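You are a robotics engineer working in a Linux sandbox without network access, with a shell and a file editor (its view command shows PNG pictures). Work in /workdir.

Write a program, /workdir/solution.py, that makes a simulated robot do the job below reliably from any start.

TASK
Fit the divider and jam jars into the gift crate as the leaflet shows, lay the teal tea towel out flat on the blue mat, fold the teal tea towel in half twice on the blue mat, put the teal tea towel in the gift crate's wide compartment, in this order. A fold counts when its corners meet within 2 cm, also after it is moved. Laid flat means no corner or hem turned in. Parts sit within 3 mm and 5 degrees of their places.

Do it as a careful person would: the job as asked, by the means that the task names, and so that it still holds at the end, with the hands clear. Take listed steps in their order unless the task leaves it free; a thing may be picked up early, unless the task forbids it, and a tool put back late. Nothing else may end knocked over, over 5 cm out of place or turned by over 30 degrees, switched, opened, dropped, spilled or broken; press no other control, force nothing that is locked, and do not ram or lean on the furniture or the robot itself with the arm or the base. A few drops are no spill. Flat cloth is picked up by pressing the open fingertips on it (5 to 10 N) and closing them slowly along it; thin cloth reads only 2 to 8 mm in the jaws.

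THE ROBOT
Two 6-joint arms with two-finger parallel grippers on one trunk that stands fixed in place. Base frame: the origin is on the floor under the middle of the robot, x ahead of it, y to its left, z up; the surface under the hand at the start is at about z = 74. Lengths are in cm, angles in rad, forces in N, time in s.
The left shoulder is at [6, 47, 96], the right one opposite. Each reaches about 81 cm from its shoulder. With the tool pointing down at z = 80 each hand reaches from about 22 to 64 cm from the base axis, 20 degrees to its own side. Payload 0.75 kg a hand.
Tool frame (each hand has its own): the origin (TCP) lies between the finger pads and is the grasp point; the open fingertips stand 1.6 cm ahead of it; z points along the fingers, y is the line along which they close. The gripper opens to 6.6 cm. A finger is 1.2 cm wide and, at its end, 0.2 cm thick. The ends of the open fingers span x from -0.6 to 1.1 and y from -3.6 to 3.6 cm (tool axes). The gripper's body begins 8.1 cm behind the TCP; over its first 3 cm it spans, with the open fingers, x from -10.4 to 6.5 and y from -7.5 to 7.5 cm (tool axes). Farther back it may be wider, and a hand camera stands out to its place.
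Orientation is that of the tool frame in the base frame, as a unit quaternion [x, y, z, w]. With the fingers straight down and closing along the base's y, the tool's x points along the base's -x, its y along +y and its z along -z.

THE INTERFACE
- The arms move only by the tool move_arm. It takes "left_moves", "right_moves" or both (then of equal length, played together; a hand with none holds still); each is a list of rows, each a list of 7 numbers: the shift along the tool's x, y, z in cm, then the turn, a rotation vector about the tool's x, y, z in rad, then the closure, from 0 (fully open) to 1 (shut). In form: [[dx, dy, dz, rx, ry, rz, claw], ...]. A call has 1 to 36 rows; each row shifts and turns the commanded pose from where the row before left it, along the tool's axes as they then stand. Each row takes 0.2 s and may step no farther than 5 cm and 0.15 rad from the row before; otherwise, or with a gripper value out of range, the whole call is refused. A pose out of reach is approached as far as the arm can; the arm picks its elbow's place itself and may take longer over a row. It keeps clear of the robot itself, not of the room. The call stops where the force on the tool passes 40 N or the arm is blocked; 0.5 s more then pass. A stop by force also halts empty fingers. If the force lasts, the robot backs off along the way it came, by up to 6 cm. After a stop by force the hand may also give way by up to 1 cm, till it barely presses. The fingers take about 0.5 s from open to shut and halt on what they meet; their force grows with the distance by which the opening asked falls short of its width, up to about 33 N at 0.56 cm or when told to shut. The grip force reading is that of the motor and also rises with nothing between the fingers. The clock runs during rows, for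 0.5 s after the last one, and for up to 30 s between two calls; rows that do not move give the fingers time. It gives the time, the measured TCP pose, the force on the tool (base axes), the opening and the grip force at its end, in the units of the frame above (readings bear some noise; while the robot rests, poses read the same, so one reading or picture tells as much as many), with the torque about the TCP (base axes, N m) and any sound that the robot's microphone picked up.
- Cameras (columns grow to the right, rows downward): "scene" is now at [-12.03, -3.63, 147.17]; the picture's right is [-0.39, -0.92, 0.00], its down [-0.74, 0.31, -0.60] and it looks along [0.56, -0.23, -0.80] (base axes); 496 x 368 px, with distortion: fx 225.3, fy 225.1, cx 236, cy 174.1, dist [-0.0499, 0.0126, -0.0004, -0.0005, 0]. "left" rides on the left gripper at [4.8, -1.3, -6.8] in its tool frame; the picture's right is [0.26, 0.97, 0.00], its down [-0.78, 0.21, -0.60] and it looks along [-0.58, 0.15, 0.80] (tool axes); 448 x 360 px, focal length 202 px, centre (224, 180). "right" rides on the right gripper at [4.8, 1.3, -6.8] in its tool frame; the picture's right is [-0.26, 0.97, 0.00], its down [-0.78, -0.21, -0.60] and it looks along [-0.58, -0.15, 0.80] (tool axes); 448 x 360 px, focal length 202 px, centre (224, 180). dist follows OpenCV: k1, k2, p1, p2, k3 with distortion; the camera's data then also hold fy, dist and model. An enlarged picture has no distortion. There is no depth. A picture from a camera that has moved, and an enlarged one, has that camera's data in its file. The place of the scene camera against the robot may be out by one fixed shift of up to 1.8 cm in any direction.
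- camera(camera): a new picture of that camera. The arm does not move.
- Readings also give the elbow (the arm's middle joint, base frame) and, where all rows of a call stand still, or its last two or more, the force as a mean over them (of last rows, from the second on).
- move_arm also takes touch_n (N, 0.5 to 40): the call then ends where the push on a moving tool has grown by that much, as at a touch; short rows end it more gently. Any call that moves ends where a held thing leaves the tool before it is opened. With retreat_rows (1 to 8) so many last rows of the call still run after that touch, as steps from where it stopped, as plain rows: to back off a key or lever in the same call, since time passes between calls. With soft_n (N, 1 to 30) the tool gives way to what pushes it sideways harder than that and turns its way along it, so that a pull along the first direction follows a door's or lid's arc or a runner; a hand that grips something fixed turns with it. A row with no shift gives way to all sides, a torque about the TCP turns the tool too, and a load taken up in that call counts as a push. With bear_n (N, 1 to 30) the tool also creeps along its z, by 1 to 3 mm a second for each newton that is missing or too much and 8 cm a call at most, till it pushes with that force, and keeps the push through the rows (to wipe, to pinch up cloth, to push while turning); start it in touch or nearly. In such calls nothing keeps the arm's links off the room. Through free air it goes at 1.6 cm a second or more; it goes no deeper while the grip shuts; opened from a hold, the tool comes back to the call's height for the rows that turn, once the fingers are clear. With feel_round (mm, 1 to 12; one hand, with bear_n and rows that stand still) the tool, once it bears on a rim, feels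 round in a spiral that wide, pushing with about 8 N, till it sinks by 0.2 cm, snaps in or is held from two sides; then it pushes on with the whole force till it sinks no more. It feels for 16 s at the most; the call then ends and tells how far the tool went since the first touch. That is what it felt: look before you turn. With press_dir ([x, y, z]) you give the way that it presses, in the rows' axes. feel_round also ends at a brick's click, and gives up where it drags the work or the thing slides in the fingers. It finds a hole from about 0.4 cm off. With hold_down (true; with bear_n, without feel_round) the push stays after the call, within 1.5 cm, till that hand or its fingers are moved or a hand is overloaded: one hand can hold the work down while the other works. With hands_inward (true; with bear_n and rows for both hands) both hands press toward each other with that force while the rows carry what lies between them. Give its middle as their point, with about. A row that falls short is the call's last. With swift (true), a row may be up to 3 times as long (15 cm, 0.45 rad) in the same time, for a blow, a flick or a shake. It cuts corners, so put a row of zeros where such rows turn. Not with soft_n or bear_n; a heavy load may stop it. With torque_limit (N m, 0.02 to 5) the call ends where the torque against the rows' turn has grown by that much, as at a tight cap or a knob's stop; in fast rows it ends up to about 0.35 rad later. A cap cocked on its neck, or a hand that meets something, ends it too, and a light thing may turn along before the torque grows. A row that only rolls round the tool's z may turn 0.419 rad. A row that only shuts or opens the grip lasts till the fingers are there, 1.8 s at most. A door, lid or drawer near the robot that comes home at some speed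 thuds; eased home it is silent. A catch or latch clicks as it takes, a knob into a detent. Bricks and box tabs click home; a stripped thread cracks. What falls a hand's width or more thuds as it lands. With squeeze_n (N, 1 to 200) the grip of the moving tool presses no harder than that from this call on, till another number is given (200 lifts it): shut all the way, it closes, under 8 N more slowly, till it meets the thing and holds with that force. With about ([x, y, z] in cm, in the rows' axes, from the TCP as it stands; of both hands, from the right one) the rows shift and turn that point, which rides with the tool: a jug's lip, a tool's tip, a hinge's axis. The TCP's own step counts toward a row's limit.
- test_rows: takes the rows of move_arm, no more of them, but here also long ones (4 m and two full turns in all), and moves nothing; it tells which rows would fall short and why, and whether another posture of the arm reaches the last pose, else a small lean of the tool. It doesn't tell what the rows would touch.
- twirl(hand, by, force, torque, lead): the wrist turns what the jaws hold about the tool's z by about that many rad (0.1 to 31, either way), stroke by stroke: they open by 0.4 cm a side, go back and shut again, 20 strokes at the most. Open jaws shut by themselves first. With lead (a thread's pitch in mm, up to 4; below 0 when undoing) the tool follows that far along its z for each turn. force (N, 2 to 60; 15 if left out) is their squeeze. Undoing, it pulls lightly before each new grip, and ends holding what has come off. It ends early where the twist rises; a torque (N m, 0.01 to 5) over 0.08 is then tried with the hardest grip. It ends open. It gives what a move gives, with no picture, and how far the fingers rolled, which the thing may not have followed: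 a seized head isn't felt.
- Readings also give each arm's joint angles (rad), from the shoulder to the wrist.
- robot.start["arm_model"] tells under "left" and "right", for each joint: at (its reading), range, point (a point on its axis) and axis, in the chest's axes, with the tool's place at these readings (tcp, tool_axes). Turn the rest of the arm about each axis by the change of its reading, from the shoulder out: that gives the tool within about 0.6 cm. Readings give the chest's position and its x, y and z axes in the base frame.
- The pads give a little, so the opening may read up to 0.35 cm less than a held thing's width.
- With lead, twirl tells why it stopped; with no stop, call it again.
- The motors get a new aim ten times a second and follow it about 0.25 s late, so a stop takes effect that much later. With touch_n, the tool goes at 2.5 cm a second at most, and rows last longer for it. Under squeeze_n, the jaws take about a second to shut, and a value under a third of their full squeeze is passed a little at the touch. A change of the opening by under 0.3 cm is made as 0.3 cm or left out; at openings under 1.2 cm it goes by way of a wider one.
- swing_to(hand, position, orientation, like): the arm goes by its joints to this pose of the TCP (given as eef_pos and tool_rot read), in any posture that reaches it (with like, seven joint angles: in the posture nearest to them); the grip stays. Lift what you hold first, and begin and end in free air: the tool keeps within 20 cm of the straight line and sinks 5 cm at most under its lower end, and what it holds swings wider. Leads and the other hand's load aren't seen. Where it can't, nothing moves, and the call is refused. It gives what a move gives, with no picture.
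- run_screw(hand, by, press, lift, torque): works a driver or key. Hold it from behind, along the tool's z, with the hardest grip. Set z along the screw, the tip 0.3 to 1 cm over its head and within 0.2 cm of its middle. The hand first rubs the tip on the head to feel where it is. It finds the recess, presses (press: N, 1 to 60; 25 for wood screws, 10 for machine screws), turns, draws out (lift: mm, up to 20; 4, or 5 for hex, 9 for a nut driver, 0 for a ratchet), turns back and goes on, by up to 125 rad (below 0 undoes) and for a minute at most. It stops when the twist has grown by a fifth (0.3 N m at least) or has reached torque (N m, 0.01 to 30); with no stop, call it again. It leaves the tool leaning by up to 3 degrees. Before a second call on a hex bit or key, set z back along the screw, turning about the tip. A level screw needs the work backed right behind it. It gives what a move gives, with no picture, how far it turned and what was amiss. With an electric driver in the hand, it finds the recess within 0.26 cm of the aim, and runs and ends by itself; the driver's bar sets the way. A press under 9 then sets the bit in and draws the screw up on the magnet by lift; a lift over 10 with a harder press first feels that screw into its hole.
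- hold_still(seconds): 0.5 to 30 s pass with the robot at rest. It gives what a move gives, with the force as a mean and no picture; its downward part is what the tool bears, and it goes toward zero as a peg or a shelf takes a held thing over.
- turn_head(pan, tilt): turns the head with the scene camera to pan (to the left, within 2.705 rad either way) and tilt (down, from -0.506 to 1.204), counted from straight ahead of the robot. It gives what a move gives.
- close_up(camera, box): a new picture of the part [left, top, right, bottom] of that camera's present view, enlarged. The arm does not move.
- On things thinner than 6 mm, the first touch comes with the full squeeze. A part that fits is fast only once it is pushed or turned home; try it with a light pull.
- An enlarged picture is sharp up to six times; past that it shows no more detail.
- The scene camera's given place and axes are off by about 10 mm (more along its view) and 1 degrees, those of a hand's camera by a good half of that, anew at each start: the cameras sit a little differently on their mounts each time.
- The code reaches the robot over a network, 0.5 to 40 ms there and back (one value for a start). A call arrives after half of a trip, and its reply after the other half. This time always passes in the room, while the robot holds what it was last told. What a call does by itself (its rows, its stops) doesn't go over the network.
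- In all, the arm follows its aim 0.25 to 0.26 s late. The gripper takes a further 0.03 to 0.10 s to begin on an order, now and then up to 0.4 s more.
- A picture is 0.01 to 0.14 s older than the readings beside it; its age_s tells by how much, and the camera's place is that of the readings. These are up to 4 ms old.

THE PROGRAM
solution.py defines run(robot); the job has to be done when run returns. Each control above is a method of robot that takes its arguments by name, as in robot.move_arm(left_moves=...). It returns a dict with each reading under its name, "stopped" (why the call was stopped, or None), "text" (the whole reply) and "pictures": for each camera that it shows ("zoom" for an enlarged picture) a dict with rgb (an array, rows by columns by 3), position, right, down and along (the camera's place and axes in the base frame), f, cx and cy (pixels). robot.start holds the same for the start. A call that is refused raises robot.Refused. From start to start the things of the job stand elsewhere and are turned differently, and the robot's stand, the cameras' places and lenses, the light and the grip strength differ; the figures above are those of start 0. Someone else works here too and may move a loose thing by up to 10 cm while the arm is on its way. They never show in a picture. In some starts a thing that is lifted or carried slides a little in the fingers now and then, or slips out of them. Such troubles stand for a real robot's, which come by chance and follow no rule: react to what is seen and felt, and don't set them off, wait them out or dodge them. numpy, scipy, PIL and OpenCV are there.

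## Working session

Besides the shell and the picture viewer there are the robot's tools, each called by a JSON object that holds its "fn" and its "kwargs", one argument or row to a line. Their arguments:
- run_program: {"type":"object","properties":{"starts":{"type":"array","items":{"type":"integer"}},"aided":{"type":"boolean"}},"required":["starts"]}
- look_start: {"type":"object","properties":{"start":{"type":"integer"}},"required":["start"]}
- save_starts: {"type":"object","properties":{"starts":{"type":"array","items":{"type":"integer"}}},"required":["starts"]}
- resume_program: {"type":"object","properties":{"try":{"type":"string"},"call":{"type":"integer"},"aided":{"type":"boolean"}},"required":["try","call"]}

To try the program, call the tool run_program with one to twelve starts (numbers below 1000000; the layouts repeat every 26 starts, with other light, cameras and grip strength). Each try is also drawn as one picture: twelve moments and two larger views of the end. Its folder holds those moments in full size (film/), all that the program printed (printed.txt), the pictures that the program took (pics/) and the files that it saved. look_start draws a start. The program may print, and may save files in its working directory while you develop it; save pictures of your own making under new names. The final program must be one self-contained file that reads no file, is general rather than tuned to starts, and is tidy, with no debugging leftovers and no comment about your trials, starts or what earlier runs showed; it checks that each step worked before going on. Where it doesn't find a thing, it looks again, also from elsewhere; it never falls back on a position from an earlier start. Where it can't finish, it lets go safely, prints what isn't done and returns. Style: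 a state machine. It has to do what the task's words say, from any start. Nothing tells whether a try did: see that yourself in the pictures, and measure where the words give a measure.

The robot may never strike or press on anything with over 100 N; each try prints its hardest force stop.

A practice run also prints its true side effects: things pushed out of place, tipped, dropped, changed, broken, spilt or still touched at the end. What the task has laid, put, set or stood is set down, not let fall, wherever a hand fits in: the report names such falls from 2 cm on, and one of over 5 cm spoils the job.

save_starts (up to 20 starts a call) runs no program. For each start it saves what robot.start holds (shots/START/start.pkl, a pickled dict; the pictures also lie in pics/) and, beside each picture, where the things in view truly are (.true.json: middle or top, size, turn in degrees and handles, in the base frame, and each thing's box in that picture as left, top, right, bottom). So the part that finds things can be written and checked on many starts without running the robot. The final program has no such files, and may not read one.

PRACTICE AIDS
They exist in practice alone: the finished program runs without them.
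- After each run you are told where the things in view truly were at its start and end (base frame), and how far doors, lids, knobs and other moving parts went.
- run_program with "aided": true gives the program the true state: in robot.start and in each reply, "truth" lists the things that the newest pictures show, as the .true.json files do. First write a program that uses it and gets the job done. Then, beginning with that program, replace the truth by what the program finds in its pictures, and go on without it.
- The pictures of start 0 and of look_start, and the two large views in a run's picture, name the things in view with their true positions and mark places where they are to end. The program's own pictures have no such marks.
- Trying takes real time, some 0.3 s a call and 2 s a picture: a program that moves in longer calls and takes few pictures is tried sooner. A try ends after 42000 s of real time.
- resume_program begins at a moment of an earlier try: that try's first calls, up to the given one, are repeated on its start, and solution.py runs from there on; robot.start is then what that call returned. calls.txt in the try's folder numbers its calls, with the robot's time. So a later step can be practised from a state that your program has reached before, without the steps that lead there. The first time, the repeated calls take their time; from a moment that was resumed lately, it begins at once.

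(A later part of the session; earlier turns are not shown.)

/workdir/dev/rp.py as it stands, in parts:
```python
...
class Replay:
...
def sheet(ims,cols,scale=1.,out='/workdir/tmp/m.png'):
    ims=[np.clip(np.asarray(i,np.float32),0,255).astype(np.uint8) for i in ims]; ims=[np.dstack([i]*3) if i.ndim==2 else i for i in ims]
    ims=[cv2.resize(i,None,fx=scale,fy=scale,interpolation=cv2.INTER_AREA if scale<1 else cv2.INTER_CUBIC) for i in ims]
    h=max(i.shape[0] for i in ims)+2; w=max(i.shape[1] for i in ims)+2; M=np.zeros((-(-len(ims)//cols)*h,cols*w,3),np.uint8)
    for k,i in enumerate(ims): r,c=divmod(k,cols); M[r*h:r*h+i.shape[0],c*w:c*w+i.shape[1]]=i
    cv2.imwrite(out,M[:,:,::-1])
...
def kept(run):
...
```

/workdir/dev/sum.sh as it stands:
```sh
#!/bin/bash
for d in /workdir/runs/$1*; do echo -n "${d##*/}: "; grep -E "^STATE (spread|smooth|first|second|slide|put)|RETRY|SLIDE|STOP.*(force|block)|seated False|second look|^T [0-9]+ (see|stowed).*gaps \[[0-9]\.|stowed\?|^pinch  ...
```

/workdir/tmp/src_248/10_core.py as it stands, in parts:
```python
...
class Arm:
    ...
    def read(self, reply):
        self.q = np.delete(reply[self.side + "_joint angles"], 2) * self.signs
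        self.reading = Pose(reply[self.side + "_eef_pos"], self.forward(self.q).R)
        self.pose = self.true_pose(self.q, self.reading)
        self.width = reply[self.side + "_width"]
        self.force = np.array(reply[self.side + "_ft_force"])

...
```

```bash
cd /workdir && bash dev/sum.sh 249
```

```text
249_start52: spread 191;spread 202;first_fold 234;[0.2,0.4];second_fold 254;w0.29;[0.5,0.4,0.4,0.7,0.4,0.5];slide_back 284;[0.4,0.4,0.4,0.6,0.3,0.4];put_away 294;w0.42;stowed? 161 0.0 0.050;END [0.3,0.2,0.8,0.6,0.6,0.8]; jarF=0
249_start53: spread 198;spread 209;first_fold 241;[0.2,0.4];second_fold 261;w0.27;[0.6,0.4,0.5,0.9,0.4,0.7];slide_back 291;[0.5,0.4,0.5,0.8,0.5,0.6];put_away 301;w0.44;stowed? 142 0.0 0.065;END [0.5,0.4,1.3,0.9,0.9,1.2]; jarF=1
249_start54: spread 207;spread 218;first_fold 250;[0.4,0.2];second_fold 270;w0.23;[0.4,0.2,1.2,1.3,1.1,1.4];slide_back 298;[0.5,0.2,1.1,1.3,1.0,1.4];put_away 308;w0.46;stowed? 156 0.0 0.089;stowed? 150 0.0 0.022;END [0.4,0.4,1.2,1.6,1.4,1.3]; jarF=2
249_start55: RETRY place_jars the pink jar is not where it was;RETRY place_jars the pink jar is not where it was;RETRY place_jars the pink jar is not where it was;RETRY place_jars the pink jar is not where it was;RETRY place_jars the pink jar is not where it was;RETRY place_jars the pink jar is not where it was; jarF=0
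249_start56: spread 213;spread 224;first_fold 256;[0.2,0.4];second_fold 277;w0.26;[0.3,0.4,0.5,0.9,0.7,0.6];slide_back 307;[0.3,0.5,0.5,0.9,0.7,0.6];put_away 317;w0.44;stowed? 161 0.0 0.046;END [0.4,0.3,1.0,0.8,0.8,1.0]; jarF=3
249_start57: spread 189;spread 200;first_fold 232;[0.2,0.3];second_fold 254;w0.42;[0.4,0.3,0.7,0.8,0.7,0.7];slide_back 284;[0.4,0.3,0.6,0.8,0.5,0.7];put_away 294;w0.44;stowed? 172 0.0 0.029;END [0.4,0.3,1.2,0.6,0.9,0.9]; jarF=0
249_start58: RETRY place_jars a part slipped out of the fingers;spread 263;spread 274;RETRY spread the towel is out of reach;spread 286;spread 297;spread 329;STOP stopped in row 22 (right hand): the force on the tool passed its ;RETRY spread a hand was held up on its way;spread 343;smooth 391;first_fold 404;[0.4,0.6];second_fold 424;w0.28;[0.5,0.6,0.4,0.8,0.7,0.5];slide_back 452;[0.5,0.6,0.4,0.8,0.7,0.5];put_away 462;w0.42;stowed? 160 0.0 0.033;END [0.4,0.2,1.0,0.9,0.9,0.9]; jarF=6
249_start59: spread 211;spread 222;smooth 254;first_fold 267;[0.2,0.3];second_fold 287;w0.24;[0.7,0.2,1.0,0.5,0.8,0.7];slide_back 315;[0.8,0.3,1.1,0.5,0.8,0.6];put_away 325;w0.44;stowed? 151 0.0 0.023;END [0.6,0.2,0.8,0.6,0.7,0.7]; jarF=3
249_start60: spread 218;spread 229;first_fold 261;[0.2,0.5];second_fold 282;w0.24;[0.5,0.4,0.6,1.1,0.8,0.9];slide_back 312;[0.5,0.4,0.6,1.1,0.7,0.9];put_away 322;w0.4;stowed? 157 0.0 0.036;END [0.3,0.5,1.5,1.5,1.4,1.5]; jarF=4
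249_start61: spread 189;spread 200;smooth 242;first_fold 255;[0.4,0.5];second_fold 275;w0.29;[0.3,0.6,1.1,0.7,0.7,1.3];slide_back 305;[0.3,0.6,1.2,0.8,0.8,1.4];put_away 315;w0.4;stowed? 146 0.0 0.030;END [0.2,0.4,1.0,0.7,0.8,1.0]; jarF=0
249_start62: RETRY check_crate the crate is not in view;spread 196;spread 207;first_fold 239;[0.2,0.3];second_fold 259;RETRY second_fold the towel is not in the fingers;RETRY check_towel the towel is not in view;RETRY check_towel the towel is not in view;RETRY check_towel the towel is not in view;RETRY check_towel the towel is not in view;RETRY check_towel the towel is not in view;RETRY check_towel the towel is not in view;RETRY check_towel the towel is not in view;RETRY check_towel the towel is not in view;RETRY check_towel the towel is not in view;RETRY check_towel the towel is not in view;RETRY check_towel the towel is not in view;RETRY check_towel the towel is not in view;RETRY check_towel the towel is not in view;RETRY check_towel the towel is not in view;RETRY check_towel the towel is not in view;RETRY check_towel the towel is not in view;RETRY check_towel the towel is not in view;RETRY check_towel the towel is not in view;RETRY check_towel the towel is not in view;RETRY check_towel the towel is not in view;RETRY check_towel the towel is not in view;RETRY check_towel the towel is not in view;RETRY check_towel the towel is not in view;RETRY check_towel the towel is not in view;RETRY check_towel the towel is not in view;RETRY check_towel the towel is not in view;RETRY check_towel the towel is not in view;RETRY check_towel the towel is not in view;RETRY check_towel the towel is not in view;RETRY check_towel the towel is not in view;RETRY check_towel the towel is not in view;RETRY check_towel the towel is not in view;RETRY check_towel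 the towel is not in view;RETRY check_towel the towel is not in view;RETRY check_towel the towel is not in view;RETRY check_towel the towel is not in view;RETRY check_towel the towel is not in view;RETRY check_towel the towel is not in view;RETRY check_towel the towel is not in view;RETRY check_towel the towel is not in view;RETRY check_towel the towel is not in view; jarF=0
249_start63: spread 199;spread 210;first_fold 242;[0.2,0.3];second_fold 262;w0.3;[0.3,0.3,0.6,0.6,0.6,0.5];slide_back 290;[0.3,0.3,0.6,0.5,0.6,0.4];put_away 300;w0.43;stowed? 161 0.0 0.037;END [0.5,0.2,0.8,0.4,0.7,0.4]; jarF=2
```

```bash
cd /workdir && cat src/50_packer.py
```

```text
# ---------------------------------------------------------------- divider and jars

GRIP_DEPTH = 1.5
JAR_WIDTH, JAR_LIFT = 4.3, 8.0
CARRY_TOP = LID_TOP + JAR_LIFT
DIVIDER_TILT = -0.15


def divider_pose(x, y, foot, tilt):
    """The divider's top face when the middle of its foot is at this height and this far from its place."""
    return Pose([SLOT_X + x, y, foot], rot_y(tilt)) @ Pose(DIVIDER[2] * UP)


def in_slots(divider):
    return bool(divider and dist(divider.p, (SLOT_X, 0, DIVIDER_TOP)) < 0.4 and abs(divider.yaw) < 0.03)


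def roll_of(divider):
    """How far the divider is tipped about its length."""
    return float(np.arctan2(-divider.R[2, 0], divider.R[2, 2]))


def level_axes(divider):
    return rot_z(heading(divider.R[:, 1]) - np.pi / 2)


def stands(lid):
    return lid.tilt < 0.25 and abs(lid.p[2] - LID_TOP) < 0.4


def lies_on_floor(lid):
    return lid(-JAR_HEIGHT / 2 * UP)[2] < LYING_HEIGHT + 0.7 and np.all(np.abs(lid.p[:2]) < CRATE_HALF)


def way_off_walls(lid):
    """The shift that leaves room for the fingers round a lid in the wide compartment."""
    xy = lid(-LID_HEIGHT / 2 * UP)[:2] - [WIDE_X, 0]
    return np.clip(xy, 5 - WIDE_HALF, WIDE_HALF - 5) - xy


class Packer(Rig):
    """Fits the parts into the crate with the right hand. Their poses (top faces) are kept in the crate's frame."""

    def __init__(self, robot):
        super().__init__(robot)
        self.plan = self.crate = self.divider = self.held = self.origin = None
        self.lids, self.strays, self.divider_fitted = {}, [], False

    # -- looking

    def read_plan(self):
        self.park(self.right)
        for y in (-15, -40, 10, 35):
            self.plan = self.plan or read_leaflet(self.survey(self.mat + [30, y], (5, 30), (TABLE_Z, TABLE_Z + 22)))
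        self.plan = self.plan or self.search(read_leaflet, self.mat + [30, -15], (5, 45), (TABLE_Z, TABLE_Z + 22))
        if not self.plan:
            raise Retry("the leaflet could not be read")

    def survey_crate(self):
        """Finds the crate and its parts; what the head cannot make out is looked for from the hand."""
        self.park(self.right)
        guesses = self.search(guess_crate, np.array([48, -20]), (28, 55))
        if self.crate:
            guesses = [guess for guess in guesses if abs(wrap(guess.yaw - self.crate.yaw)) < np.pi / 4] + [self.crate]
        if not guesses:
            raise Retry("the crate is not in view")
        view = self.survey(guesses[0].p[:2], (23, 23), (TABLE_Z, TABLE_Z + LID_TOP))
        crate = fit_crate(view, guesses, 1.6, 0.35) or fit_crate(self.look_over(self.right, guesses[0].p[:2]), guesses, 1.6, 0.35)
        if crate is None:
            raise Retry("the crate could not be made out")
        lids = {colour: crate @ lid for colour, lid in self.lids.items() if shows_lid(view, colour, crate @ lid)}
        lids |= find_lids(view, crate)
        divider = crate @ self.divider if self.divider_fitted else None
        if divider is None or len(lids) < len(POCKETS):
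            other = self.look_over(self.right, crate.p[:2])
            dbg('crate', 'second look' if divider else 'two views', list(lids), keep=(view, crate, other))  # DBG
            lids, divider = find_lids(other, crate) | lids, divider or locate_divider((view, other), crate)
        self.crate, self.divider = crate, divider and between_walls(crate.inv() @ divider)
        self.lids = {colour: crate.inv() @ lid for colour, lid in lids.items()}
        if not self.sight_crate(view, 0.8) and not self.sight_crate(self.look_over(self.right, crate.p[:2]), 0.7):
            self.crate = None
            raise Retry("the crate could not be made out")
        self.lids = {colour: self.crate.inv() @ lid for colour, lid in lids.items()}

    def crate_in(self, view, least):
        for lid in self.lids.values():
            view.hide((self.crate @ lid)(JAR_BODY))
        if self.divider:
            view.hide((self.crate @ self.divider)(DIVIDER_BODY))
        crate = fit_crate(view, [self.crate], 0.8, least)
        dbg('crate', '%.2f' % fit_crate.share, crate and self.crate.inv()(crate.p), keep=fit_crate.share < 0.7 and (view, self.crate))  # DBG
        return crate

    def sight_crate(self, view, least=0.6):
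        """Corrects the crate's pose from a picture; one from the hand makes it right for the arm's present posture."""
        crate = self.crate_in(view, least)
        self.crate = crate or self.crate
        return crate is not None

    def look_round(self, xy, half):
        """Pictures of this place from the head and, from three sides, from the hand."""
        arm = self.right
        self.park(arm)
        views = [self.survey(xy, (half, half), (TABLE_Z, TABLE_Z + LID_TOP))]
        for yaw in heading(xy - arm.shoulder[:2]) + np.array([-2.0, 0, 2.0]):
            pose = arm.reach(at(xy - 5.5 * along(yaw), TABLE_Z + 15), yaw, 0.2 * along(yaw))
            if pose and self.is_clear(pose):
                self.go(arm, pose, opening=FULL_OPENING)
                views.append(self.look(arm))
        return views

    def sight_jar(self, colour):
        """Finds a jar that may have toppled."""
        views = self.look_round(self.crate.p[:2], 28)
        dbg('WIDE', colour, keep=views)  # DBG
        near = find_spot(views, colour, self.crate.p, 26)
        views = self.look_round(near[:2], 15)
        spot = find_spot(views, colour, near, 8)
        for view, other in itertools.product(views, (self.crate @ self.lids[c] for c in self.lids if c != colour)):
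            if dist(other.p[:2], view.pose.p[:2]) < dist(spot[:2], view.pose.p[:2]):
                view.hide(other(JAR_BODY))
        lid = locate_standing_jar(views, colour, spot, self.crate) or locate_toppled_jar(views, colour, spot, self.crate)
        dbg_jar(self, colour, near, lid, views)  # DBG
        if lid is None:
            raise Retry(f"the {colour} jar is not in view")
        lid = self.crate.inv() @ lid
        self.lids[colour] = Pose(at(lid.p, LID_TOP)) if stands(lid) else lid

    def sight_divider(self):
        """Finds the divider, which may have toppled. If it stands level, the finer fit to its edges is kept."""
        views = self.look_round(self.crate([SLOT_X / 2, 0, 0])[:2], 25)
        for view, lid in itertools.product(views, self.lids.values()):
            view.hide((self.crate @ lid)(JAR_BODY))
        divider = locate_toppled_divider(views, self.crate)
        dbg_div(self, divider, views)  # DBG
        if divider is None:
            raise Retry("the divider is not in view")
        divider = self.crate.inv() @ divider
        if abs(roll_of(divider)) < 0.3:
            divider = divider @ Pose(-DIVIDER[2] / 2 * UP, rot_y(-roll_of(divider))) @ Pose(DIVIDER[2] / 2 * UP)
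        if not self.divider or divider.tilt > 0.08 or dist(divider.p[::2], self.divider.p[::2]) > 1.2:
            self.divider = between_walls(divider)

    def place_of(self, colour):
        return Pose(at(POCKETS[self.plan.index(colour)], LID_TOP))

    def loose_jars(self):
        """The jars that are not in their pockets, the one nearest to the rack first; those not seen come last."""
        loose = [c for c in self.plan if c not in self.lids or dist(self.lids[c].p, self.place_of(c).p) > 0.8]
        return sorted(loose, key=lambda c: self.lids[c].p[0] if c in self.lids else np.inf)

    # -- holding

    def is_clear(self, pose):
        """Whether the gripper's body stays off the trunk, the crate with its jars, and the leaflet behind the mat."""
        body = pose(HAND_BODY)
        x, y, height = (self.crate.inv()(body)).T
        crate_top = np.select([np.abs(x - POCKETS[0, 0]) < LID_RADIUS + 1, np.abs(x - SLOT_X) < 2],
                              [LID_TOP, DIVIDER_TOP], CRATE_RIM)
        for lid in self.lids.values():
            crate_top[np.hypot(x - lid.p[0], y - lid.p[1]) < LID_RADIUS + 1] = LID_TOP
        return not np.any((body[:, 0] < TRUNK_FRONT + 1) & (body[:, 2] < TRUNK_TOP + 0.8)
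                          | (body[:, 0] > LEAFLET_FRONT + 0.4 * height) & (body[:, 1] < 21)
                          | (np.abs(x) < CRATE_HALF[0] + 1) & (np.abs(y) < CRATE_HALF[1] + 1) & (height < crate_top + 0.8))

    def grasp_for(self, places, turns):
        """The tool's pose against a part's top face that best reaches it at all these places; the fingers close
        across the crate, turned from that by one of `turns`."""
        options = []
        for yaw, lean in itertools.product(np.add.outer([-np.pi / 2, np.pi / 2], turns).ravel(), np.arange(-0.4, 0.41, 0.05)):
            R = pointing_down(yaw, lean * along(yaw))
            grasp = Pose(-GRIP_DEPTH * UP - FINGERTIP * R[:, 2], R)
            margin = min(self.right.margin(self.crate @ place @ grasp) for place in places)
            options.append((min(margin, 0.25) - 0.5 * abs(lean) - 0.1 * abs(np.cos(yaw)) + 0.01 * margin, margin, grasp))
        _, margin, grasp = max(options, key=lambda option: option[0] - 10 * (option[1] < 0.02))
        if margin < 0.02:
            raise Retry("a part is out of reach")
        return grasp

    def approach(self, pose, opening, height=4.0):
        self.go(self.right, pose.raised(height + 4), pose.raised(height), opening=opening)
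        return self.look(self.right)

    def take(self, part, grasp, width):
        """Grips the part whose top face is at this pose."""
        arm = self.right
        self.go(arm, (part @ grasp).raised(1.2), step=1.2)
        self.go(arm, part @ grasp, step=0.6)
        self.grip([arm], 0)
        dbg('take', arm.width, arm.pose.p - arm.goal.p)  # DBG
        if abs(arm.width - width) > 0.35:
            self.let_go(width + 1.2)
            raise Retry("the grip missed")
        self.held, self.origin = arm.pose.inv() @ part, self.crate.inv() @ part

    @property
    def carried(self):
        """The held part's pose in the crate's frame."""
        return self.crate.inv() @ self.right.pose @ self.held

    def check_hold(self):
        if self.right.width < 0.5:
            dbg('SLIP', self.carried.p)  # DBG
            self.held = None
            raise Retry("a part slipped out of the fingers")

    def carry(self, *places, step, free=True):
        """Takes the held part through these poses."""
        self.go(self.right, *(self.crate @ place @ self.held.inv() for place in places), step=step, free=free)
        self.check_hold()

    def lift(self, top):
        self.carry(Pose(at(self.carried.p, top), self.carried.R), step=1.2)

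    def sweep(self, place, way):
        """Slides the held part to this pose, pushing on along `way` while friction holds it back; gives the last aim."""
        for extra in np.arange(0.3, 1.31, 0.2):
            aim = place.shifted(np.multiply(way, extra))
            self.carry(aim, step=0.15, free=False)
            if (self.carried.p - place.p) @ way > -0.05:
                break
        dbg('sweep', extra, self.carried([0, 0, -4.8]) - [SLOT_X, 0, 0], self.right.force)  # DBG
        return aim

    def seat(self, force, lowest):
        """Presses the held part down for as long as it sinks, or to about `lowest`; gives its top's height."""
        for _ in range(8):
            before = self.carried.p[2]
            self.press(self.right, force, np.zeros((8, 3)), [0] * 8)
            self.check_hold()
            if self.carried.p[2] > before - 0.1 or self.carried.p[2] < lowest:
                break
        return self.carried.p[2]

    def ease_off(self, height):
        self.jump(self.right, self.right.pose.raised(height))

    def let_go(self, opening):
        self.grip([self.right], opening, count=3, wait=1)
        self.held = None
        self.ease_off(0.8)
        self.go(self.right, self.right.pose.raised(6), step=1.5)

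    def set_down(self, place, by_height):
        self.lift(by_height)
        self.carry(Pose(at(place.p, by_height), place.R), place.raised(1), step=1.5)
        self.seat(4, place.p[2] - 0.2)
        self.let_go(self.right.width + 1.2)

    def put_back(self):
        """Sets the held part down where it was taken from; the divider goes in askew, to clear the walls."""
        if self.right.width > 2:
            self.set_down(self.origin, CARRY_TOP)
        else:
            self.set_down(Pose(self.origin.p * [1, 0, 1], rot_z(0.2)), self.origin.p[2] + JAR_LIFT)

    # -- the divider

    def insert_divider(self, side):
        """Lands the divider on the nearer posts, slides one end to its wall so that the other clears the rim,
        and sweeps the low edge across until it catches in both slots."""
        self.lift(DIVIDER_TOP + 6.4)
        self.carry(divider_pose(0.75, -0.15 * side, 6.5, DIVIDER_TILT), step=1.0)
        self.divider = self.carried
        self.sight_crate(self.look(self.right))
        self.carry(divider_pose(0.75, -0.15 * side, 4.7, DIVIDER_TILT), step=0.4)
        posts = self.seat(5, DIVIDER_TOP + 2) - DIVIDER[2]
        dbg('landed', self.carried([0, 0, -4.8]) - [SLOT_X, 0, 0])  # DBG
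        self.ease_off(0.2)
        aim = self.sweep(divider_pose(0.7, 0.25 * side, posts - 0.05, DIVIDER_TILT), [0, side, 0])
        self.carry(aim.raised(-0.4), step=0.15, free=False)
        foot = self.carried.p[2] - DIVIDER[2]
        dbg('sweep drop %.2f' % (posts - foot))  # DBG
        seated = foot > posts - 0.75 and self.sweep_into_slots(min(posts, foot))
        dbg('seated', seated, self.carried.p)  # DBG
        if not seated:
            self.ease_off(0.5)
            self.level_divider()
        return seated

    def sweep_into_slots(self, foot):
        self.carry(divider_pose(0.6, 0, foot - 0.4, DIVIDER_TILT), step=0.15, free=False)
        self.sweep(divider_pose(-0.25, 0, foot - 0.6, DIVIDER_TILT), [-1, 0, 0])
        self.carry(divider_pose(-0.4, 0, foot - 1.0, 0), divider_pose(-0.15, 0, foot - 1.4, 0), step=0.15, free=False)
        return self.seat(5, DIVIDER_TOP - 0.3) < DIVIDER_TOP + 0.7

    def level_divider(self):
        """Presses the divider on the crate's end wall, which levels it if it has turned in the fingers."""
        ledge = divider_pose(CRATE_WALL / 2 - CRATE_HALF[0] - SLOT_X, 0, CRATE_RIM, 0)
        self.lift(ledge.p[2] + 3.5)
        self.carry(ledge.raised(3.5), step=1.0)
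        self.carry(ledge.raised(0.6), step=0.4, free=False)
        self.seat(5, ledge.p[2] - 0.5)
        dbg('levelled', self.carried.p - ledge.p)  # DBG
        self.ease_off(0.5)

    def take_standing_divider(self, grasp):
        view = self.approach(self.crate @ self.divider @ grasp, 3.2, 5.5)
        if not shows_divider(view, self.crate @ self.divider) or not self.sight_crate(view):
            raise Retry("the divider is not where it was")
        self.take(self.crate @ self.divider, grasp, DIVIDER[0] - 0.1)

    def fit_divider(self):
        grasp = self.grasp_for([Pose(self.divider.p, level_axes(self.divider)), divider_pose(0, 0, CRATE_FLOOR, 0),
                                divider_pose(0, 0, 7, DIVIDER_TILT)], [0.0])
        if self.divider.tilt < 1:
            self.take_standing_divider(grasp)
        else:
            self.take_lying_divider(grasp)
            self.regrip_divider(grasp)
        self.held = Pose(self.held.p * [1, 0, 1], grasp.R.T)
        if not any(self.insert_divider(side) for side in (1, -1) * 2):
            raise Retry("the divider does not go into its slots")
        self.let_go(2.6)

    # -- the jars

    def lid_offset(self, view, colour):
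        """How much higher than reckoned the held lid shows in the hand's picture."""
        reckoned = self.right.pose @ self.held
        lid = fit_lid(view, colour, reckoned, np.outer(np.arange(-1.6, 0.8, 0.1), UP), (0.02, 0.1, 0.3))
        dbg('held', lid and (self.right.pose.inv() @ lid).p, '%.2f' % fit_lid.share, keep=lid is None and (view, self.crate))  # DBG
        return lid and lid.p[2] - reckoned.p[2]

    def follow_slide(self, colour, offset):
        """Looks whether the jar has slid down in the fingers since its lid had this offset, and allows for that."""
        view = self.look(self.right)
        now = self.lid_offset(view, colour)
        if None not in (now, offset) and now < offset - 0.35:
            dbg('SLIDE %.2f' % (now - offset))  # DBG
            self.held = self.held @ Pose((now - offset) * UP)
        return view

    def insert_jar(self, colour, aim, offset):
        """Lowers the jar onto its pocket and presses lightly; if it stays on the rim it is lifted again."""
        self.carry(aim.raised(3.6), step=1.0)
        view = self.follow_slide(colour, offset)
        view.hide((self.right.pose @ self.held)(JAR_BODY))
        if not self.crate_in(view, 0.25) and not self.crate_in(self.survey(self.crate.p[:2], (23, 23)), 0.3):
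            raise Retry("the crate is not where it was")
        self.carry(aim.raised(2.8), step=0.4)
        self.carry(aim.raised(1.7), step=0.3, free=False)
        dbg('over', self.carried([0, 0, -6.8]) - at(self.place_of(colour).p, 0.6))  # DBG
        seated = self.seat(3, LID_TOP) < LID_TOP + 0.6
        if not seated:
            self.ease_off(0.6)
            self.lift(LID_TOP + 4.4)
        dbg('jar', seated)  # DBG
        return seated

    def fit_jar(self, colour):
        place, lid = self.place_of(colour), self.lids[colour]
        grasp = self.grasp_for([pose.raised(h) for pose in (lid, place) for h in (0, JAR_LIFT)], np.linspace(-0.6, 0.6, 5))
        if not self.sight_crate(self.approach(self.crate @ place @ grasp, 5.8)):
            raise Retry("the crate is not where it was")
        lid = standing_lid(self.approach(self.crate @ lid @ grasp, 5.8), colour, self.crate @ lid, 0.9, 0.05)
        if lid is None:
            raise Retry(f"the {colour} jar is not where it was")
        self.take(lid, grasp, JAR_WIDTH)
        del self.lids[colour]
        offset = self.lid_offset(self.look(self.right), colour)
        self.lift(CARRY_TOP)
        self.carry(place.raised(JAR_LIFT), step=2.5)
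        self.follow_slide(colour, offset)
        if not any(self.insert_jar(colour, place.shifted([0, y, 0]), offset) for y in (0, -0.17, 0.17, -0.33)):
            raise Retry(f"the {colour} jar does not go into its pocket")
        self.lids[colour] = place
        self.let_go(5.3)

    # -- a jar that has toppled

    def drag_off_walls(self, colour):
        """Sets the fingertips astride the lying jar and slides it toward the compartment's middle."""
        arm, lid = self.right, self.crate @ self.lids[colour]
        top, shift = at(lid(-JAR_HEIGHT / 2 * UP), TABLE_Z + 5.8), self.crate.R @ at(way_off_walls(self.lids[colour]), 0)
        poses = [arm.reach(top, heading(side * lid.R[:, 2]), level=True) for side in (-1, 1)]
        if not any(poses):
            raise Retry(f"the {colour} jar is out of reach")
        pose = max(filter(None, poses), key=arm.margin)
        self.go(arm, pose.raised(8), opening=2.8)
        self.go(arm, pose, step=1.0)
        self.press(arm, 3, np.r_[np.zeros((8, 3)), np.linspace(0, shift + 1.2 * unit(shift), 12)], [2.8] * 20)
        self.ease_off(1.5)

    def free_spots(self, colour):
        """Places in the wide compartment for this jar to stand, the roomiest first."""
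        def room(xy):
            return min([dist(xy, lid(-depth * UP)[:2]) for other, lid in self.lids.items() if other != colour
                        for depth in (1, 5)], default=9)

        spots = plan_points((WIDE_X, 0), (6, 9), 3).reshape(-1, 2)
        return sorted((xy for xy in spots if room(xy) > 6.5), key=lambda xy: 0.1 * dist(xy, (WIDE_X, 0)) - min(room(xy), 9))

    def righting(self, colour):
        """A grasp on the toppled jar's lid and a place for it, such that the hand leans least at both ends. If the
        hand cannot lean far enough to stand it up, the place is one where it lies across the arm's direction."""
        def fits(place, grasp):
            pose = self.crate @ place @ grasp
            return (min(self.right.margin(pose.raised(h)) for h in (0, CARRY_TOP - place.p[2])) > 0.08
                    and all(self.is_clear(pose @ Pose(-back * UP)) for back in (0, 3, 6)))

        lid, spots = self.lids[colour], self.free_spots(colour)
        any_way = heading(lid.R[:, 2]) + np.array(sorted(np.linspace(-3, 3, 17), key=abs))
        crosswise = heading(self.crate.inv()(self.right.shoulder)) + np.array([-1.2, 1.2, -1.6, 1.6, -0.8, 0.8])
        for tilt, height, yaws in ((0, 3.4, any_way), (0.2, 3.6, any_way), (np.pi / 2, 2.2, crosswise)):
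            leans = sorted(np.arange(0, 2.2 if tilt > 1 else 1.25, 0.05), key=lambda lean: abs(2 * lean - lid.tilt - tilt))
            for R in (pointing_down(side, (lean, 0)) for lean in leans for side in (0, np.pi)):
                grasp = Pose(-LID_HEIGHT / 2 * UP - 0.5 * R[:, 2], R)
                for xy, yaw in itertools.product(spots, yaws) if fits(lid, grasp) else ():
                    place = Pose(at(xy, CRATE_FLOOR + height), rot_z(yaw) @ rot_y(tilt)) @ Pose(JAR_HEIGHT / 2 * UP)
                    if fits(place, grasp):
                        dbg('righting', tilt, R[:, 2], xy)  # DBG
                        return grasp, place
        raise Retry(f"the {colour} jar cannot be stood up")

    def stand_up(self, colour):
        grasp, place = self.righting(colour)
        lid = self.crate @ self.lids.pop(colour)
        above = (lid @ grasp).raised(TABLE_Z + CARRY_TOP - lid.p[2])
        self.go(self.right, above, opening=5.6)
        self.take(lid, grasp, JAR_WIDTH)
        self.origin = place
        self.put_back()

    # -- the divider when it has toppled

    def room_beside_divider(self, y):
        return min([dist(self.divider([0, y, -2])[:2], lid.p[:2]) for lid in self.lids.values()] + [8])

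    def gap_between_jars(self):
        """The place along the divider, near its middle, that is farthest from the jars."""
        return max(np.arange(-6, 6.1, 0.25), key=lambda y: self.room_beside_divider(y) - 0.15 * abs(y))

    def standing_divider(self):
        """The divider's pose when stood on its foot, clear of the jars."""
        foot = self.divider(-DIVIDER[2] * UP)
        foot[0] = min([foot[0]] + [lid.p[0] - 5.6 for lid in self.lids.values()])
        return between_walls(Pose(foot + DIVIDER[2] * UP, level_axes(self.divider)))

    def right_divider(self):
        """Grips the leaning divider by its faces, which turns it square to the fingers, and stands it on its foot."""
        hold, roll = Pose([0, self.gap_between_jars(), -2.1]), np.clip(roll_of(self.divider), -0.5, 0.35)
        squared = Pose(self.divider(hold.p), level_axes(self.divider) @ rot_y(roll)) @ Pose(GRIP_DEPTH * UP)
        standing = self.standing_divider() @ hold @ Pose(GRIP_DEPTH * UP)
        grasp = self.grasp_for([squared, squared.raised(6), standing], [0.0])
        self.go(self.right, (self.crate @ squared @ grasp).raised(7), opening=5.0)
        self.take(self.crate @ squared, grasp, DIVIDER[0] - 0.1)
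        self.carry(standing.raised(0.3), step=0.4, free=False)
        self.seat(4, standing.p[2] - 1.2)
        self.let_go(2.6)

    def take_lying_divider(self, grasp):
        """Lifts the divider by its edges; the held frame is then its middle, with z across its faces."""
        y = self.gap_between_jars()
        middle = Pose(self.divider([0, y, -DIVIDER[2] / 2]), level_axes(self.divider))
        middle.p[2] = max(middle.p[2], CRATE_FLOOR + DIVIDER[0] / 2)
        hold = middle.raised(GRIP_DEPTH - min(1.2, middle.p[2] - CRATE_FLOOR - 0.3))
        self.sight_crate(self.approach(self.crate @ hold @ grasp, 6.2, 8.5))
        self.take(self.crate @ hold, grasp, DIVIDER[2] - 0.1)
        self.held = self.held @ hold.inv() @ middle @ Pose([0, -y, 0])
        self.origin = self.carried
        self.lift(CARRY_TOP)

    def regrip_divider(self, grasp):
        """The left hand takes the divider's end, gives it a quarter turn and hands it back, to be held by its faces."""
        left, right = self.arms
        sloping = Pose([34, 0, TABLE_Z + 17], turn([0.6, 0, 0]))
        half_turn = np.pi * (grasp.R[1, 0] > 0)
        middle = sloping @ Pose(R=rot_z(half_turn))
        end = sloping @ Pose([0, DIVIDER[1] / 2 - 1.2, 0], turn([np.pi / 2, 0, 0]) @ rot_z(np.pi))
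        self.carry(self.crate.inv() @ middle.raised(3), self.crate.inv() @ middle, step=2.0)
        try:
            self.go(left, end @ Pose(-8 * UP), opening=5.0)
            self.go(left, end, step=1.0)
            self.grip([left], 0)
            dbg('PIV left', left.width, left.force, right.force)  # DBG
            if abs(left.width - DIVIDER[0]) > 0.5:
                raise Retry("the grip missed")
            in_left = left.pose.inv()(right.pose(self.held.p)) * [1, 0, 1]
            self.grip([right], FULL_OPENING, count=3, wait=1)
            self.held = None
            self.go(right, right.pose @ Pose(-6 * UP), middle @ Pose(7 * UP) @ grasp, step=1.5)
            self.go(left, end @ Pose(R=rot_z(half_turn - np.pi / 2)), step=1.5)
            self.take(Pose(left.pose(in_left), middle.R) @ Pose(DIVIDER[2] / 2 * UP), grasp, DIVIDER[0] - 0.1)
            dbg('PIV', in_left, left.pose(in_left), grasp.R[:, 2])  # DBG
            self.origin = self.standing_divider()
        finally:
            if not self.held:
                self.go(left, Pose(at(left.pose.p, TABLE_Z + 5), left.pose.R), step=1.0, free=False)
            self.grip([left], 5.0, count=3, wait=1)
            self.go(left, left.pose @ Pose(-6 * UP), step=1.5)
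            self.park(left)
        self.carry(divider_pose(0.75, 0, 11, 0), step=2.0)
```

```bash
cd /workdir && grep -v SNAP runs/249_start55/dbg.txt | grep -n -m1 -B14 -A22 RETRY | cut -c1-170; echo; grep -v SNAP runs/249_start62/dbg.txt | grep -m1 -A16 "STATE second_fold" | cut -c1-250; grep -B6 -A3 -m1 "RETRY" runs/249_start62/dbg.txt | cut -c1-150
```

```text
55-over [ 0.03 -0.    1.75]
56-jar True
57-crate 0.94 [ 0.04  0.06 -0.1 ]
58-take 4.32 [-0.02  0.03 -0.08]
59-held [-0.15 -0.01 -0.05] 1.00
60-held [-0.17 -0.02 -0.09] 1.00
61-held [-0.16 -0.02 -0.09] 1.00
62-crate 0.61 [ 0.05 -0.02 -0.01]
63-over [0.14 0.06 1.68]
64-jar True
65-STATE check_crate 182
66-crate 0.84 [-0.   -0.   -0.01]
67-STATE place_jars 185
68-crate 0.83 [-0.13 -0.36  0.16]
69:RETRY place_jars the pink jar is not where it was
70-STATE check_crate 189
71-crate 0.84 [0.   0.01 0.  ]
72-STATE check_strays 192
73-WIDE pink
74-JAR pink 4 near [-9.9  4.7  6.5] (array([-11.2,   5. ,   7.4]), 0) true (array([-11.3,   5.3,   4. ]), 0, array([0.3, 0.2, 0. ]))
75-STATE place_jars 208
76-STATE check_crate 208
77-crate 0.84 [-0.   -0.01 -0.02]
78-STATE place_jars 211
79-crate 0.84 [-0.16 -0.32  0.15]
80-RETRY place_jars the pink jar is not where it was
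81-STATE check_crate 215
82-crate 0.85 [-0.   -0.   -0.01]
83-STATE check_strays 218
84-WIDE pink
85-JAR pink 4 near [-9.9  4.7  6.5] (array([-11.2,   5.1,   7.4]), 0) true (array([-11.3,   5.4,   4. ]), 0, array([0.3, 0.1, 0. ]))
86-STATE place_jars 234
87-STATE check_crate 234
88-crate 0.84 [-0.   -0.   -0.01]
89-STATE place_jars 237
90-crate 0.83 [-0.17 -0.41  0.15]
91-RETRY place_jars the pink jar is not where it was

STATE second_fold 259
  strayed 0.0
pinch left 1.5 [ 0.45 -0.6   0.26] lean 0.00
  hand 
T 269 over w 3.99 2.48 top 75.5 open 0.49 [[29.7, 42.0, 72.1], [29.8, 42.3, 72.5], [30.5, -2.4, 74.3], [30.3, -2.6, 74.1]] gaps [0.5, 0.3]
  rect [38.02 19.41] 1.6 [44.02 17.06] flaw 1.14
  edge 39.68 [44.72 -7.12] [29.44 41.3  45.63 40.69 30.29 -2.67 46.69 -2.48]
pinch 1.4 [35.51 40.88 74.03]
  hand shut
T 273 held w 1.4 2.48 top 75.5 open 0.49 [[30.4, 43.2, 73.6], [30.1, 43.1, 73.7], [30.4, -2.3, 74.3], [30.3, -2.5, 74.1]] gaps [0.3, 0.3]
RETRY second_fold the towel is not in the fingers
STATE check_towel 273
RETRY check_towel the towel is not in view
STATE check_towel 281
RETRY check_towel the towel is not in view
STATE check_towel 289
RETRY check_towel the towel is not in view
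cal 9 0.31
cal 9 0.34
STATE leaflet 42
SNAP 42 call 42
STATE check_crate 44
SNAP 44 call 44
RETRY check_crate the crate is not in view
STATE check_crate 52
SNAP 52 call 52
crate two views ['red', 'yellow', 'green', 'purple', 'pink']
```

```bash
cd /workdir && python3 - <<'E'
exec(open('/workdir/dev/rp.py').read())
r=Replay('runs/249_start55'); ims=[]
for n in (183,184,187,189):
    if n in r.files: ims.append(cv2.imread(r.files[n])[:,:,::-1])
k=[k for t,k in kept('runs/249_start62') if 'hand' in t]
ims+=[cv2.resize(np.hstack(x),None,fx=.78,fy=.78) for x in k[-2:]]
r=Replay('runs/249_start62')
ims+=[cv2.imread(r.files[n])[:,:,::-1] for n in range(45,54) if n in r.files][:1]+[cv2.imread(r.files[n])[:,:,::-1] for n in range(53,57) if n in r.files][:1]
sheet(ims,3)
E
grep -n -A22 "^def standing_lid\|^def find_lids\|^def shows_lid\|^def fit_lid\|^def guess_crate" src/40_crate_vision.py | cut -d- -f2- | cut -c1-150 | head -120
```

```text
151:def guess_crate(view):
    """Rough poses that the crate may have, from the patch of wood that it makes; a filled rack can be missing from it."""
    pitch = 0.5
    points = plan_points((48.0, -10.0), (32, 70), pitch)
    top = view.sample(view.rgb, view.project(at(points, TABLE_Z + CRATE_RIM / 2)))
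    wood = closed(opened(has_colour(top, *WOOD), 1), 2)
    labels, count = ndimage.label(opened(ndimage.binary_fill_holes(wood), 1.2 / pitch))
    for k in range(count):
        middle, size, angle = cv2.minAreaRect(points[labels == k + 1].astype(np.float32))
        if 21 < min(size) and 25 < max(size) < 40:
            return [level_pose(middle, np.radians(angle + 90 * quarter)) @ Pose([x, 0, 0])
                    for quarter in range(4) for x in (0, -3.2)]
    return []


def fit_crate(view, guesses, reach, least):
    """The crate's pose within `reach` cm of a guess; None if less than the share `least` of its edges shows."""
    poses = [level_pose(xy, guess.yaw + a) for guess in guesses for a in np.linspace(-0.025, 0.025, 5) * reach ** 2
             for xy in plan_points(guess.p[:2], (reach, reach), reach / 4).reshape(-1, 2)]
    crate = CRATE_EDGES.best_of(view, poses, 0.1 + reach / 8)

    def pose_of(x):
        return view.pose.nudged(x[3:]) @ view.pose.inv() @ crate.nudged(np.r_[0, 0, x[2], x[:2], 0])
-
192:def shows_lid(view, colour, lid):
    face = view.sample(view.rgb, view.project(lid(at(plan_points((0, 0), (1.2, 1.2), 0.3), 0))))
    return likeness(face, colour).mean() > 15


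197:def fit_lid(view, colour, lid, shifts, spread):
    """The pose of the lid's top face, within `spread` of the given one under one of the shifts; None if it is not there."""
    away = heading(-lid.inv()(view.pose.p))
    edges = Edges([Edges.arc(np.zeros(3), LID_RADIUS, -1, (1,), away + np.linspace(-1.6, 1.6, 40))],
                  lambda rgb: likeness(rgb, colour)[..., None])
    lid = edges.best_of(view, [lid @ Pose(shift) for shift in shifts], 0.15)
    pose, share = edges.fit(view, lambda x: lid @ Pose(x), np.array(spread), (4, 2, 2))
    fit_lid.share = share  # DBG
    return pose if share > 0.65 and shows_lid(view, colour, pose) else None


208:def standing_lid(view, colour, lid, reach, spread_z):
    return fit_lid(view, colour, lid, at(plan_points((0, 0), (reach, reach), 0.12).reshape(-1, 2), 0), (0.3, 0.3, spread_z))


def spot_filter(image, radius):
    return cv2.GaussianBlur(image, (0, 0), 0.55 * radius) - cv2.GaussianBlur(image, (0, 0), 1.2 * radius)


216:def find_lids(view, crate):
    """The lid of each jar that stands upright in or near the crate."""
    pitch = 0.25
    points = plan_points(crate.p[:2], (28, 28), pitch)
    top = view.sample(view.rgb, view.project(at(points, TABLE_Z + LID_TOP)))
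    lids, free = {}, np.ones(points.shape[:2])
    for colour in LID_COLOURS:
        score = spot_filter(likeness(top, colour), LID_RADIUS / pitch) * free
        xy = points[np.unravel_index(score.argmax(), score.shape)]
        lid = standing_lid(view, colour, Pose(at(xy, TABLE_Z + LID_TOP), crate.R), 1.5, 0.03)
        if lid:
            lids[colour] = lid
            free *= np.linalg.norm(points - lid.p[:2], axis=-1) > 2.5
    return lids


def lid_silhouettes(views, colour):
    def shows(rgb):
        purity = np.maximum(likeness(rgb, colour), 0) / np.maximum(rgb.max(axis=-1), 70)
        return np.clip((purity - np.percentile(purity, 80)) / LID_PURITY[colour] - 0.5, 0, 1)

    return Silhouettes(views, shows)
```

View /workdir/tmp/m.png

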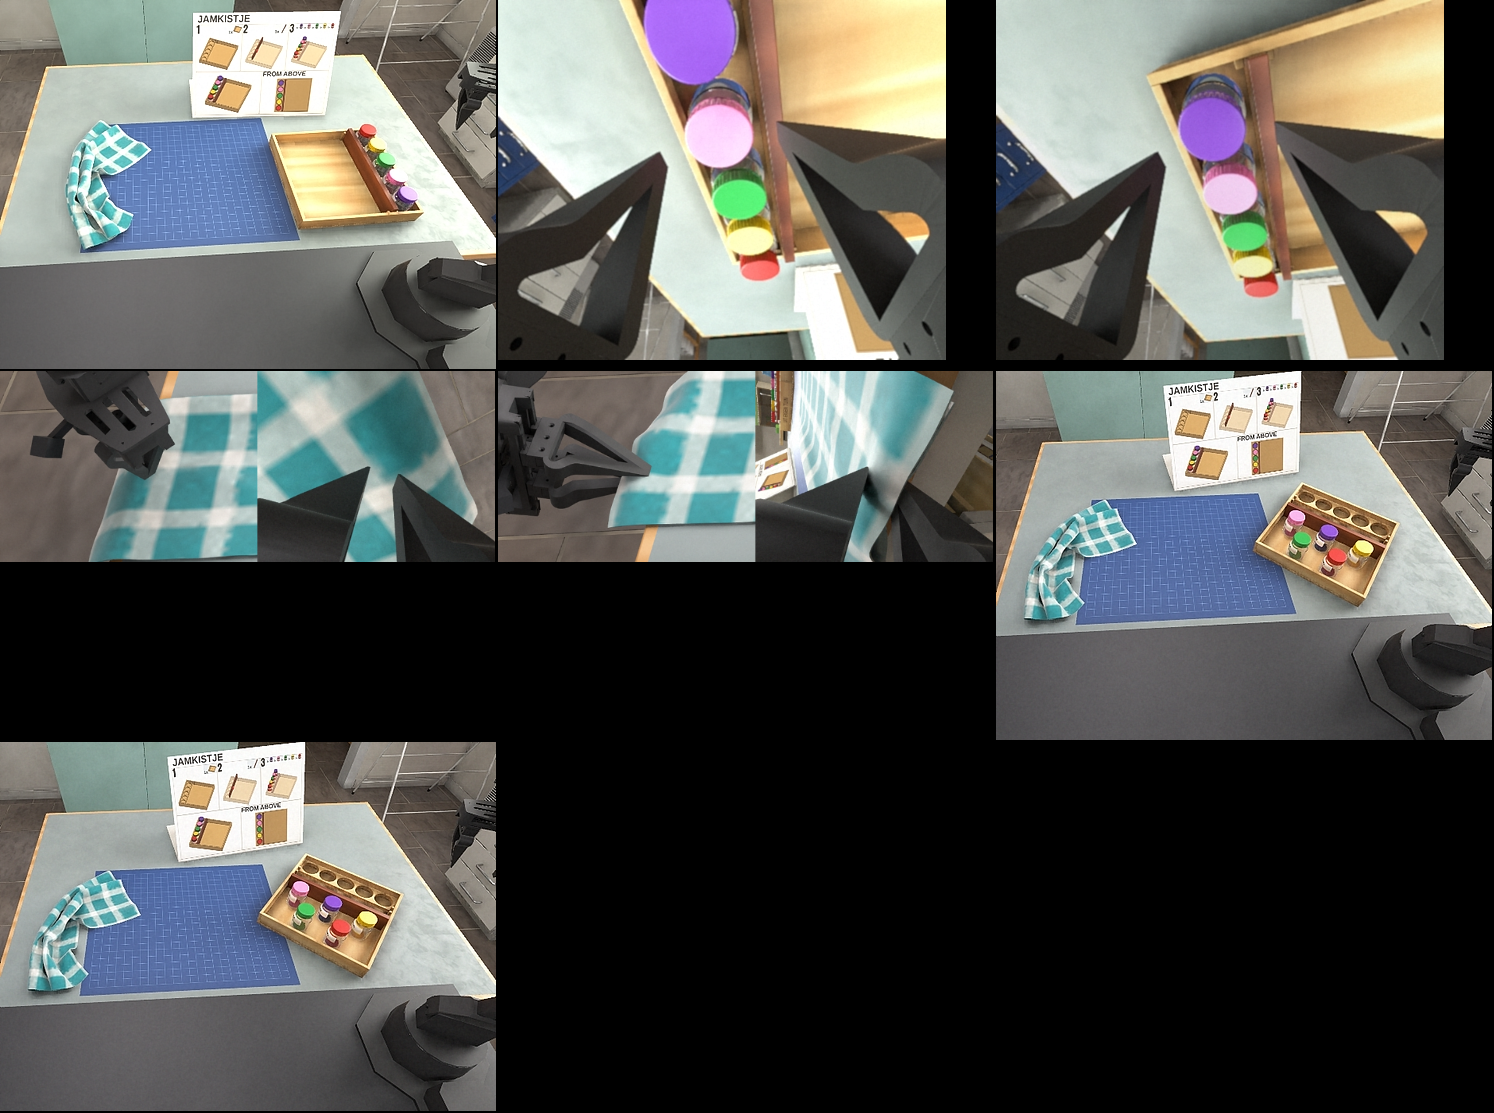

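```bash
cd /workdir && grep -n -A12 "^LID_COLOURS\|^def likeness\|^def has_colour" src/[24]0*.py | cut -d- -f3- | cut -c1-160 | head -50; sed -n 14,66p src/30_rig.py; grep -n "^WOOD" src/*.py
```

```text
src/40_crate_vision.py:106:def has_colour(rgb, hue, spread, saturation):
    h, s, v = hue_of(rgb)
    return (np.abs(wrap(h - np.radians(hue))) < np.radians(spread)) & (s > saturation) & (v > 50)


# ---------------------------------------------------------------- the crate, in its own frame: x leads from rack to wide compartment

CRATE_HALF = np.array([14.75, 14.2])
CRATE_WALL, CRATE_FLOOR, CRATE_RIM = 0.7, 0.6, 4.2
RACK_TOP, RACK_EDGE = 2.6, -8.3
POCKET_RADIUS = 2.4
POCKETS = np.array([[-11.15, 5.3 * k] for k in range(-2, 3)])
SLOT_X, POST_TOP = -7.6, 3.8

 2 * np.abs(g - b),
               "yellow": lambda r, g, b: g - b - 1.5 * np.abs(r - g),
               "green": lambda r, g, b: g - np.maximum(r, b),
               "purple": lambda r, g, b: 2 * np.minimum(b - r, r - g),
               "pink": lambda r, g, b: 1.5 * (np.minimum(r, b) - g) - 4 * np.maximum(b - np.minimum(r + 5, 1.55 * g), 0)}
LID_PURITY = {"red": 0.35, "yellow": 0.15, "green": 0.18, "purple": 0.15, "pink": 0.08}


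src/40_crate_vision.py:134:def likeness(rgb, colour):
    return np.maximum(LID_COLOURS[colour](*np.moveaxis(rgb, -1, 0)), -20)


def crate_edges():
    parts = [Edges.line([RACK_EDGE, -12, RACK_TOP], [RACK_EDGE, 12, RACK_TOP], [-1, 0, 0], (1, 1, 0))]
    parts += [Edges.arc(at(pocket, RACK_TOP), POCKET_RADIUS, 1, (1, 1, 0)) for pocket in POCKETS]
    for out in np.array([[1, 0], [0, 1], [-1, 0], [0, -1]]):
        for inset, side, colour in ((0, -1, (1, 1, -1)), (CRATE_WALL, 1, (1, 1, 0))):
            middle, half = out * (CRATE_HALF - inset), across(out) * (CRATE_HALF - 1.2)
            parts.append(Edges.line(at(middle - half, CRATE_RIM), at(middle + half, CRATE_RIM), at(side * out, 0), colour))
    return Edges(parts)

    """The robot in a frame that is tied to the mat; the head stays still once the mat is found."""

    def __init__(self, robot):
        super().__init__(robot)
        self.mat = self.scene = None

    def park(self, *arms, opening=None):
        def route(arm):
            side = np.sign(arm.shoulder[1])
            return [arm.reach(at(arm.tip, max(arm.tip[2], TABLE_Z + 14)), arm.yaw) or arm.pose,
                    arm.reach(np.array([30.0, 58.0 * side, TABLE_Z + 30]), 0.45 * side)]

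        first_that_works(lambda step: self.move({arm: route(arm) for arm in arms or self.arms}, step, opening), (3.5, 2.0, 1.5))
        for arm in arms or self.arms:
            if arm.adrift:
                self.jump(arm, arm.goal)

    def look(self, arm):
        view = View(self.robot.camera(camera=arm.side)["pictures"][arm.side], arm.mount and arm.pose @ arm.mount)
        for side in (-1, 1):
            view.hide(arm.pose((FINGER + [0, arm.width / 2, 0]) * [1, side, 1]))
        return view

    def survey(self, centre, half, z=(TABLE_Z, TABLE_Z)):
        """An enlarged scene picture of the box over centre ± half."""
        corners = np.array([at(np.add(centre, np.multiply(half, s)), h)
                            for s in ((-1, -1), (-1, 1), (1, 1), (1, -1)) for h in z])
        pixels = self.scene.project(corners)
        middle, size = (pixels.max(axis=0) + pixels.min(axis=0)) / 2, np.array(self.scene.rgb.shape[1::-1])
        half_box = size * min(0.5, (np.ptp(pixels, axis=0) / size).max() / 2)
        middle = np.clip(middle, half_box, size - half_box)
        box = [int(v) for v in (*middle - half_box, *middle + half_box)]
        view = View(self.robot.close_up(camera="scene", box=box)["pictures"]["zoom"], self.scene.pose)
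        view.hide(np.array([[x, y, TRUNK_TOP] for x in (0, TRUNK_FRONT) for y in (-65, 65)]))
        return view

    def look_over(self, arm, xy):
        """A picture of the table around this place from high in the hand, which is then parked again."""
        way, far = unit(xy - arm.shoulder[:2]), dist(xy, arm.shoulder[:2])
        out = np.clip(far - 8, 25, 45)
        self.go(arm, arm.reach(at(arm.shoulder[:2] + out * way, TABLE_Z + 25), heading(way),
                               way * np.interp(far - out, [8, 25], [-0.25, 0])), opening=FULL_OPENING)
        view = self.look(arm)
        self.park(arm)
        return view

    def search(self, find, centre, half, z=(TABLE_Z, TABLE_Z)):
        """What `find` makes of a picture of this box from the head or, if that is nothing, of one from either hand."""
        found = find(self.survey(centre, half, z))
        for arm in (self.right, self.left):
            found = found or find(self.look_over(arm, centre))
        return found

src/40_crate_vision.py:124:WOOD = (40, 19, 0.22)
```

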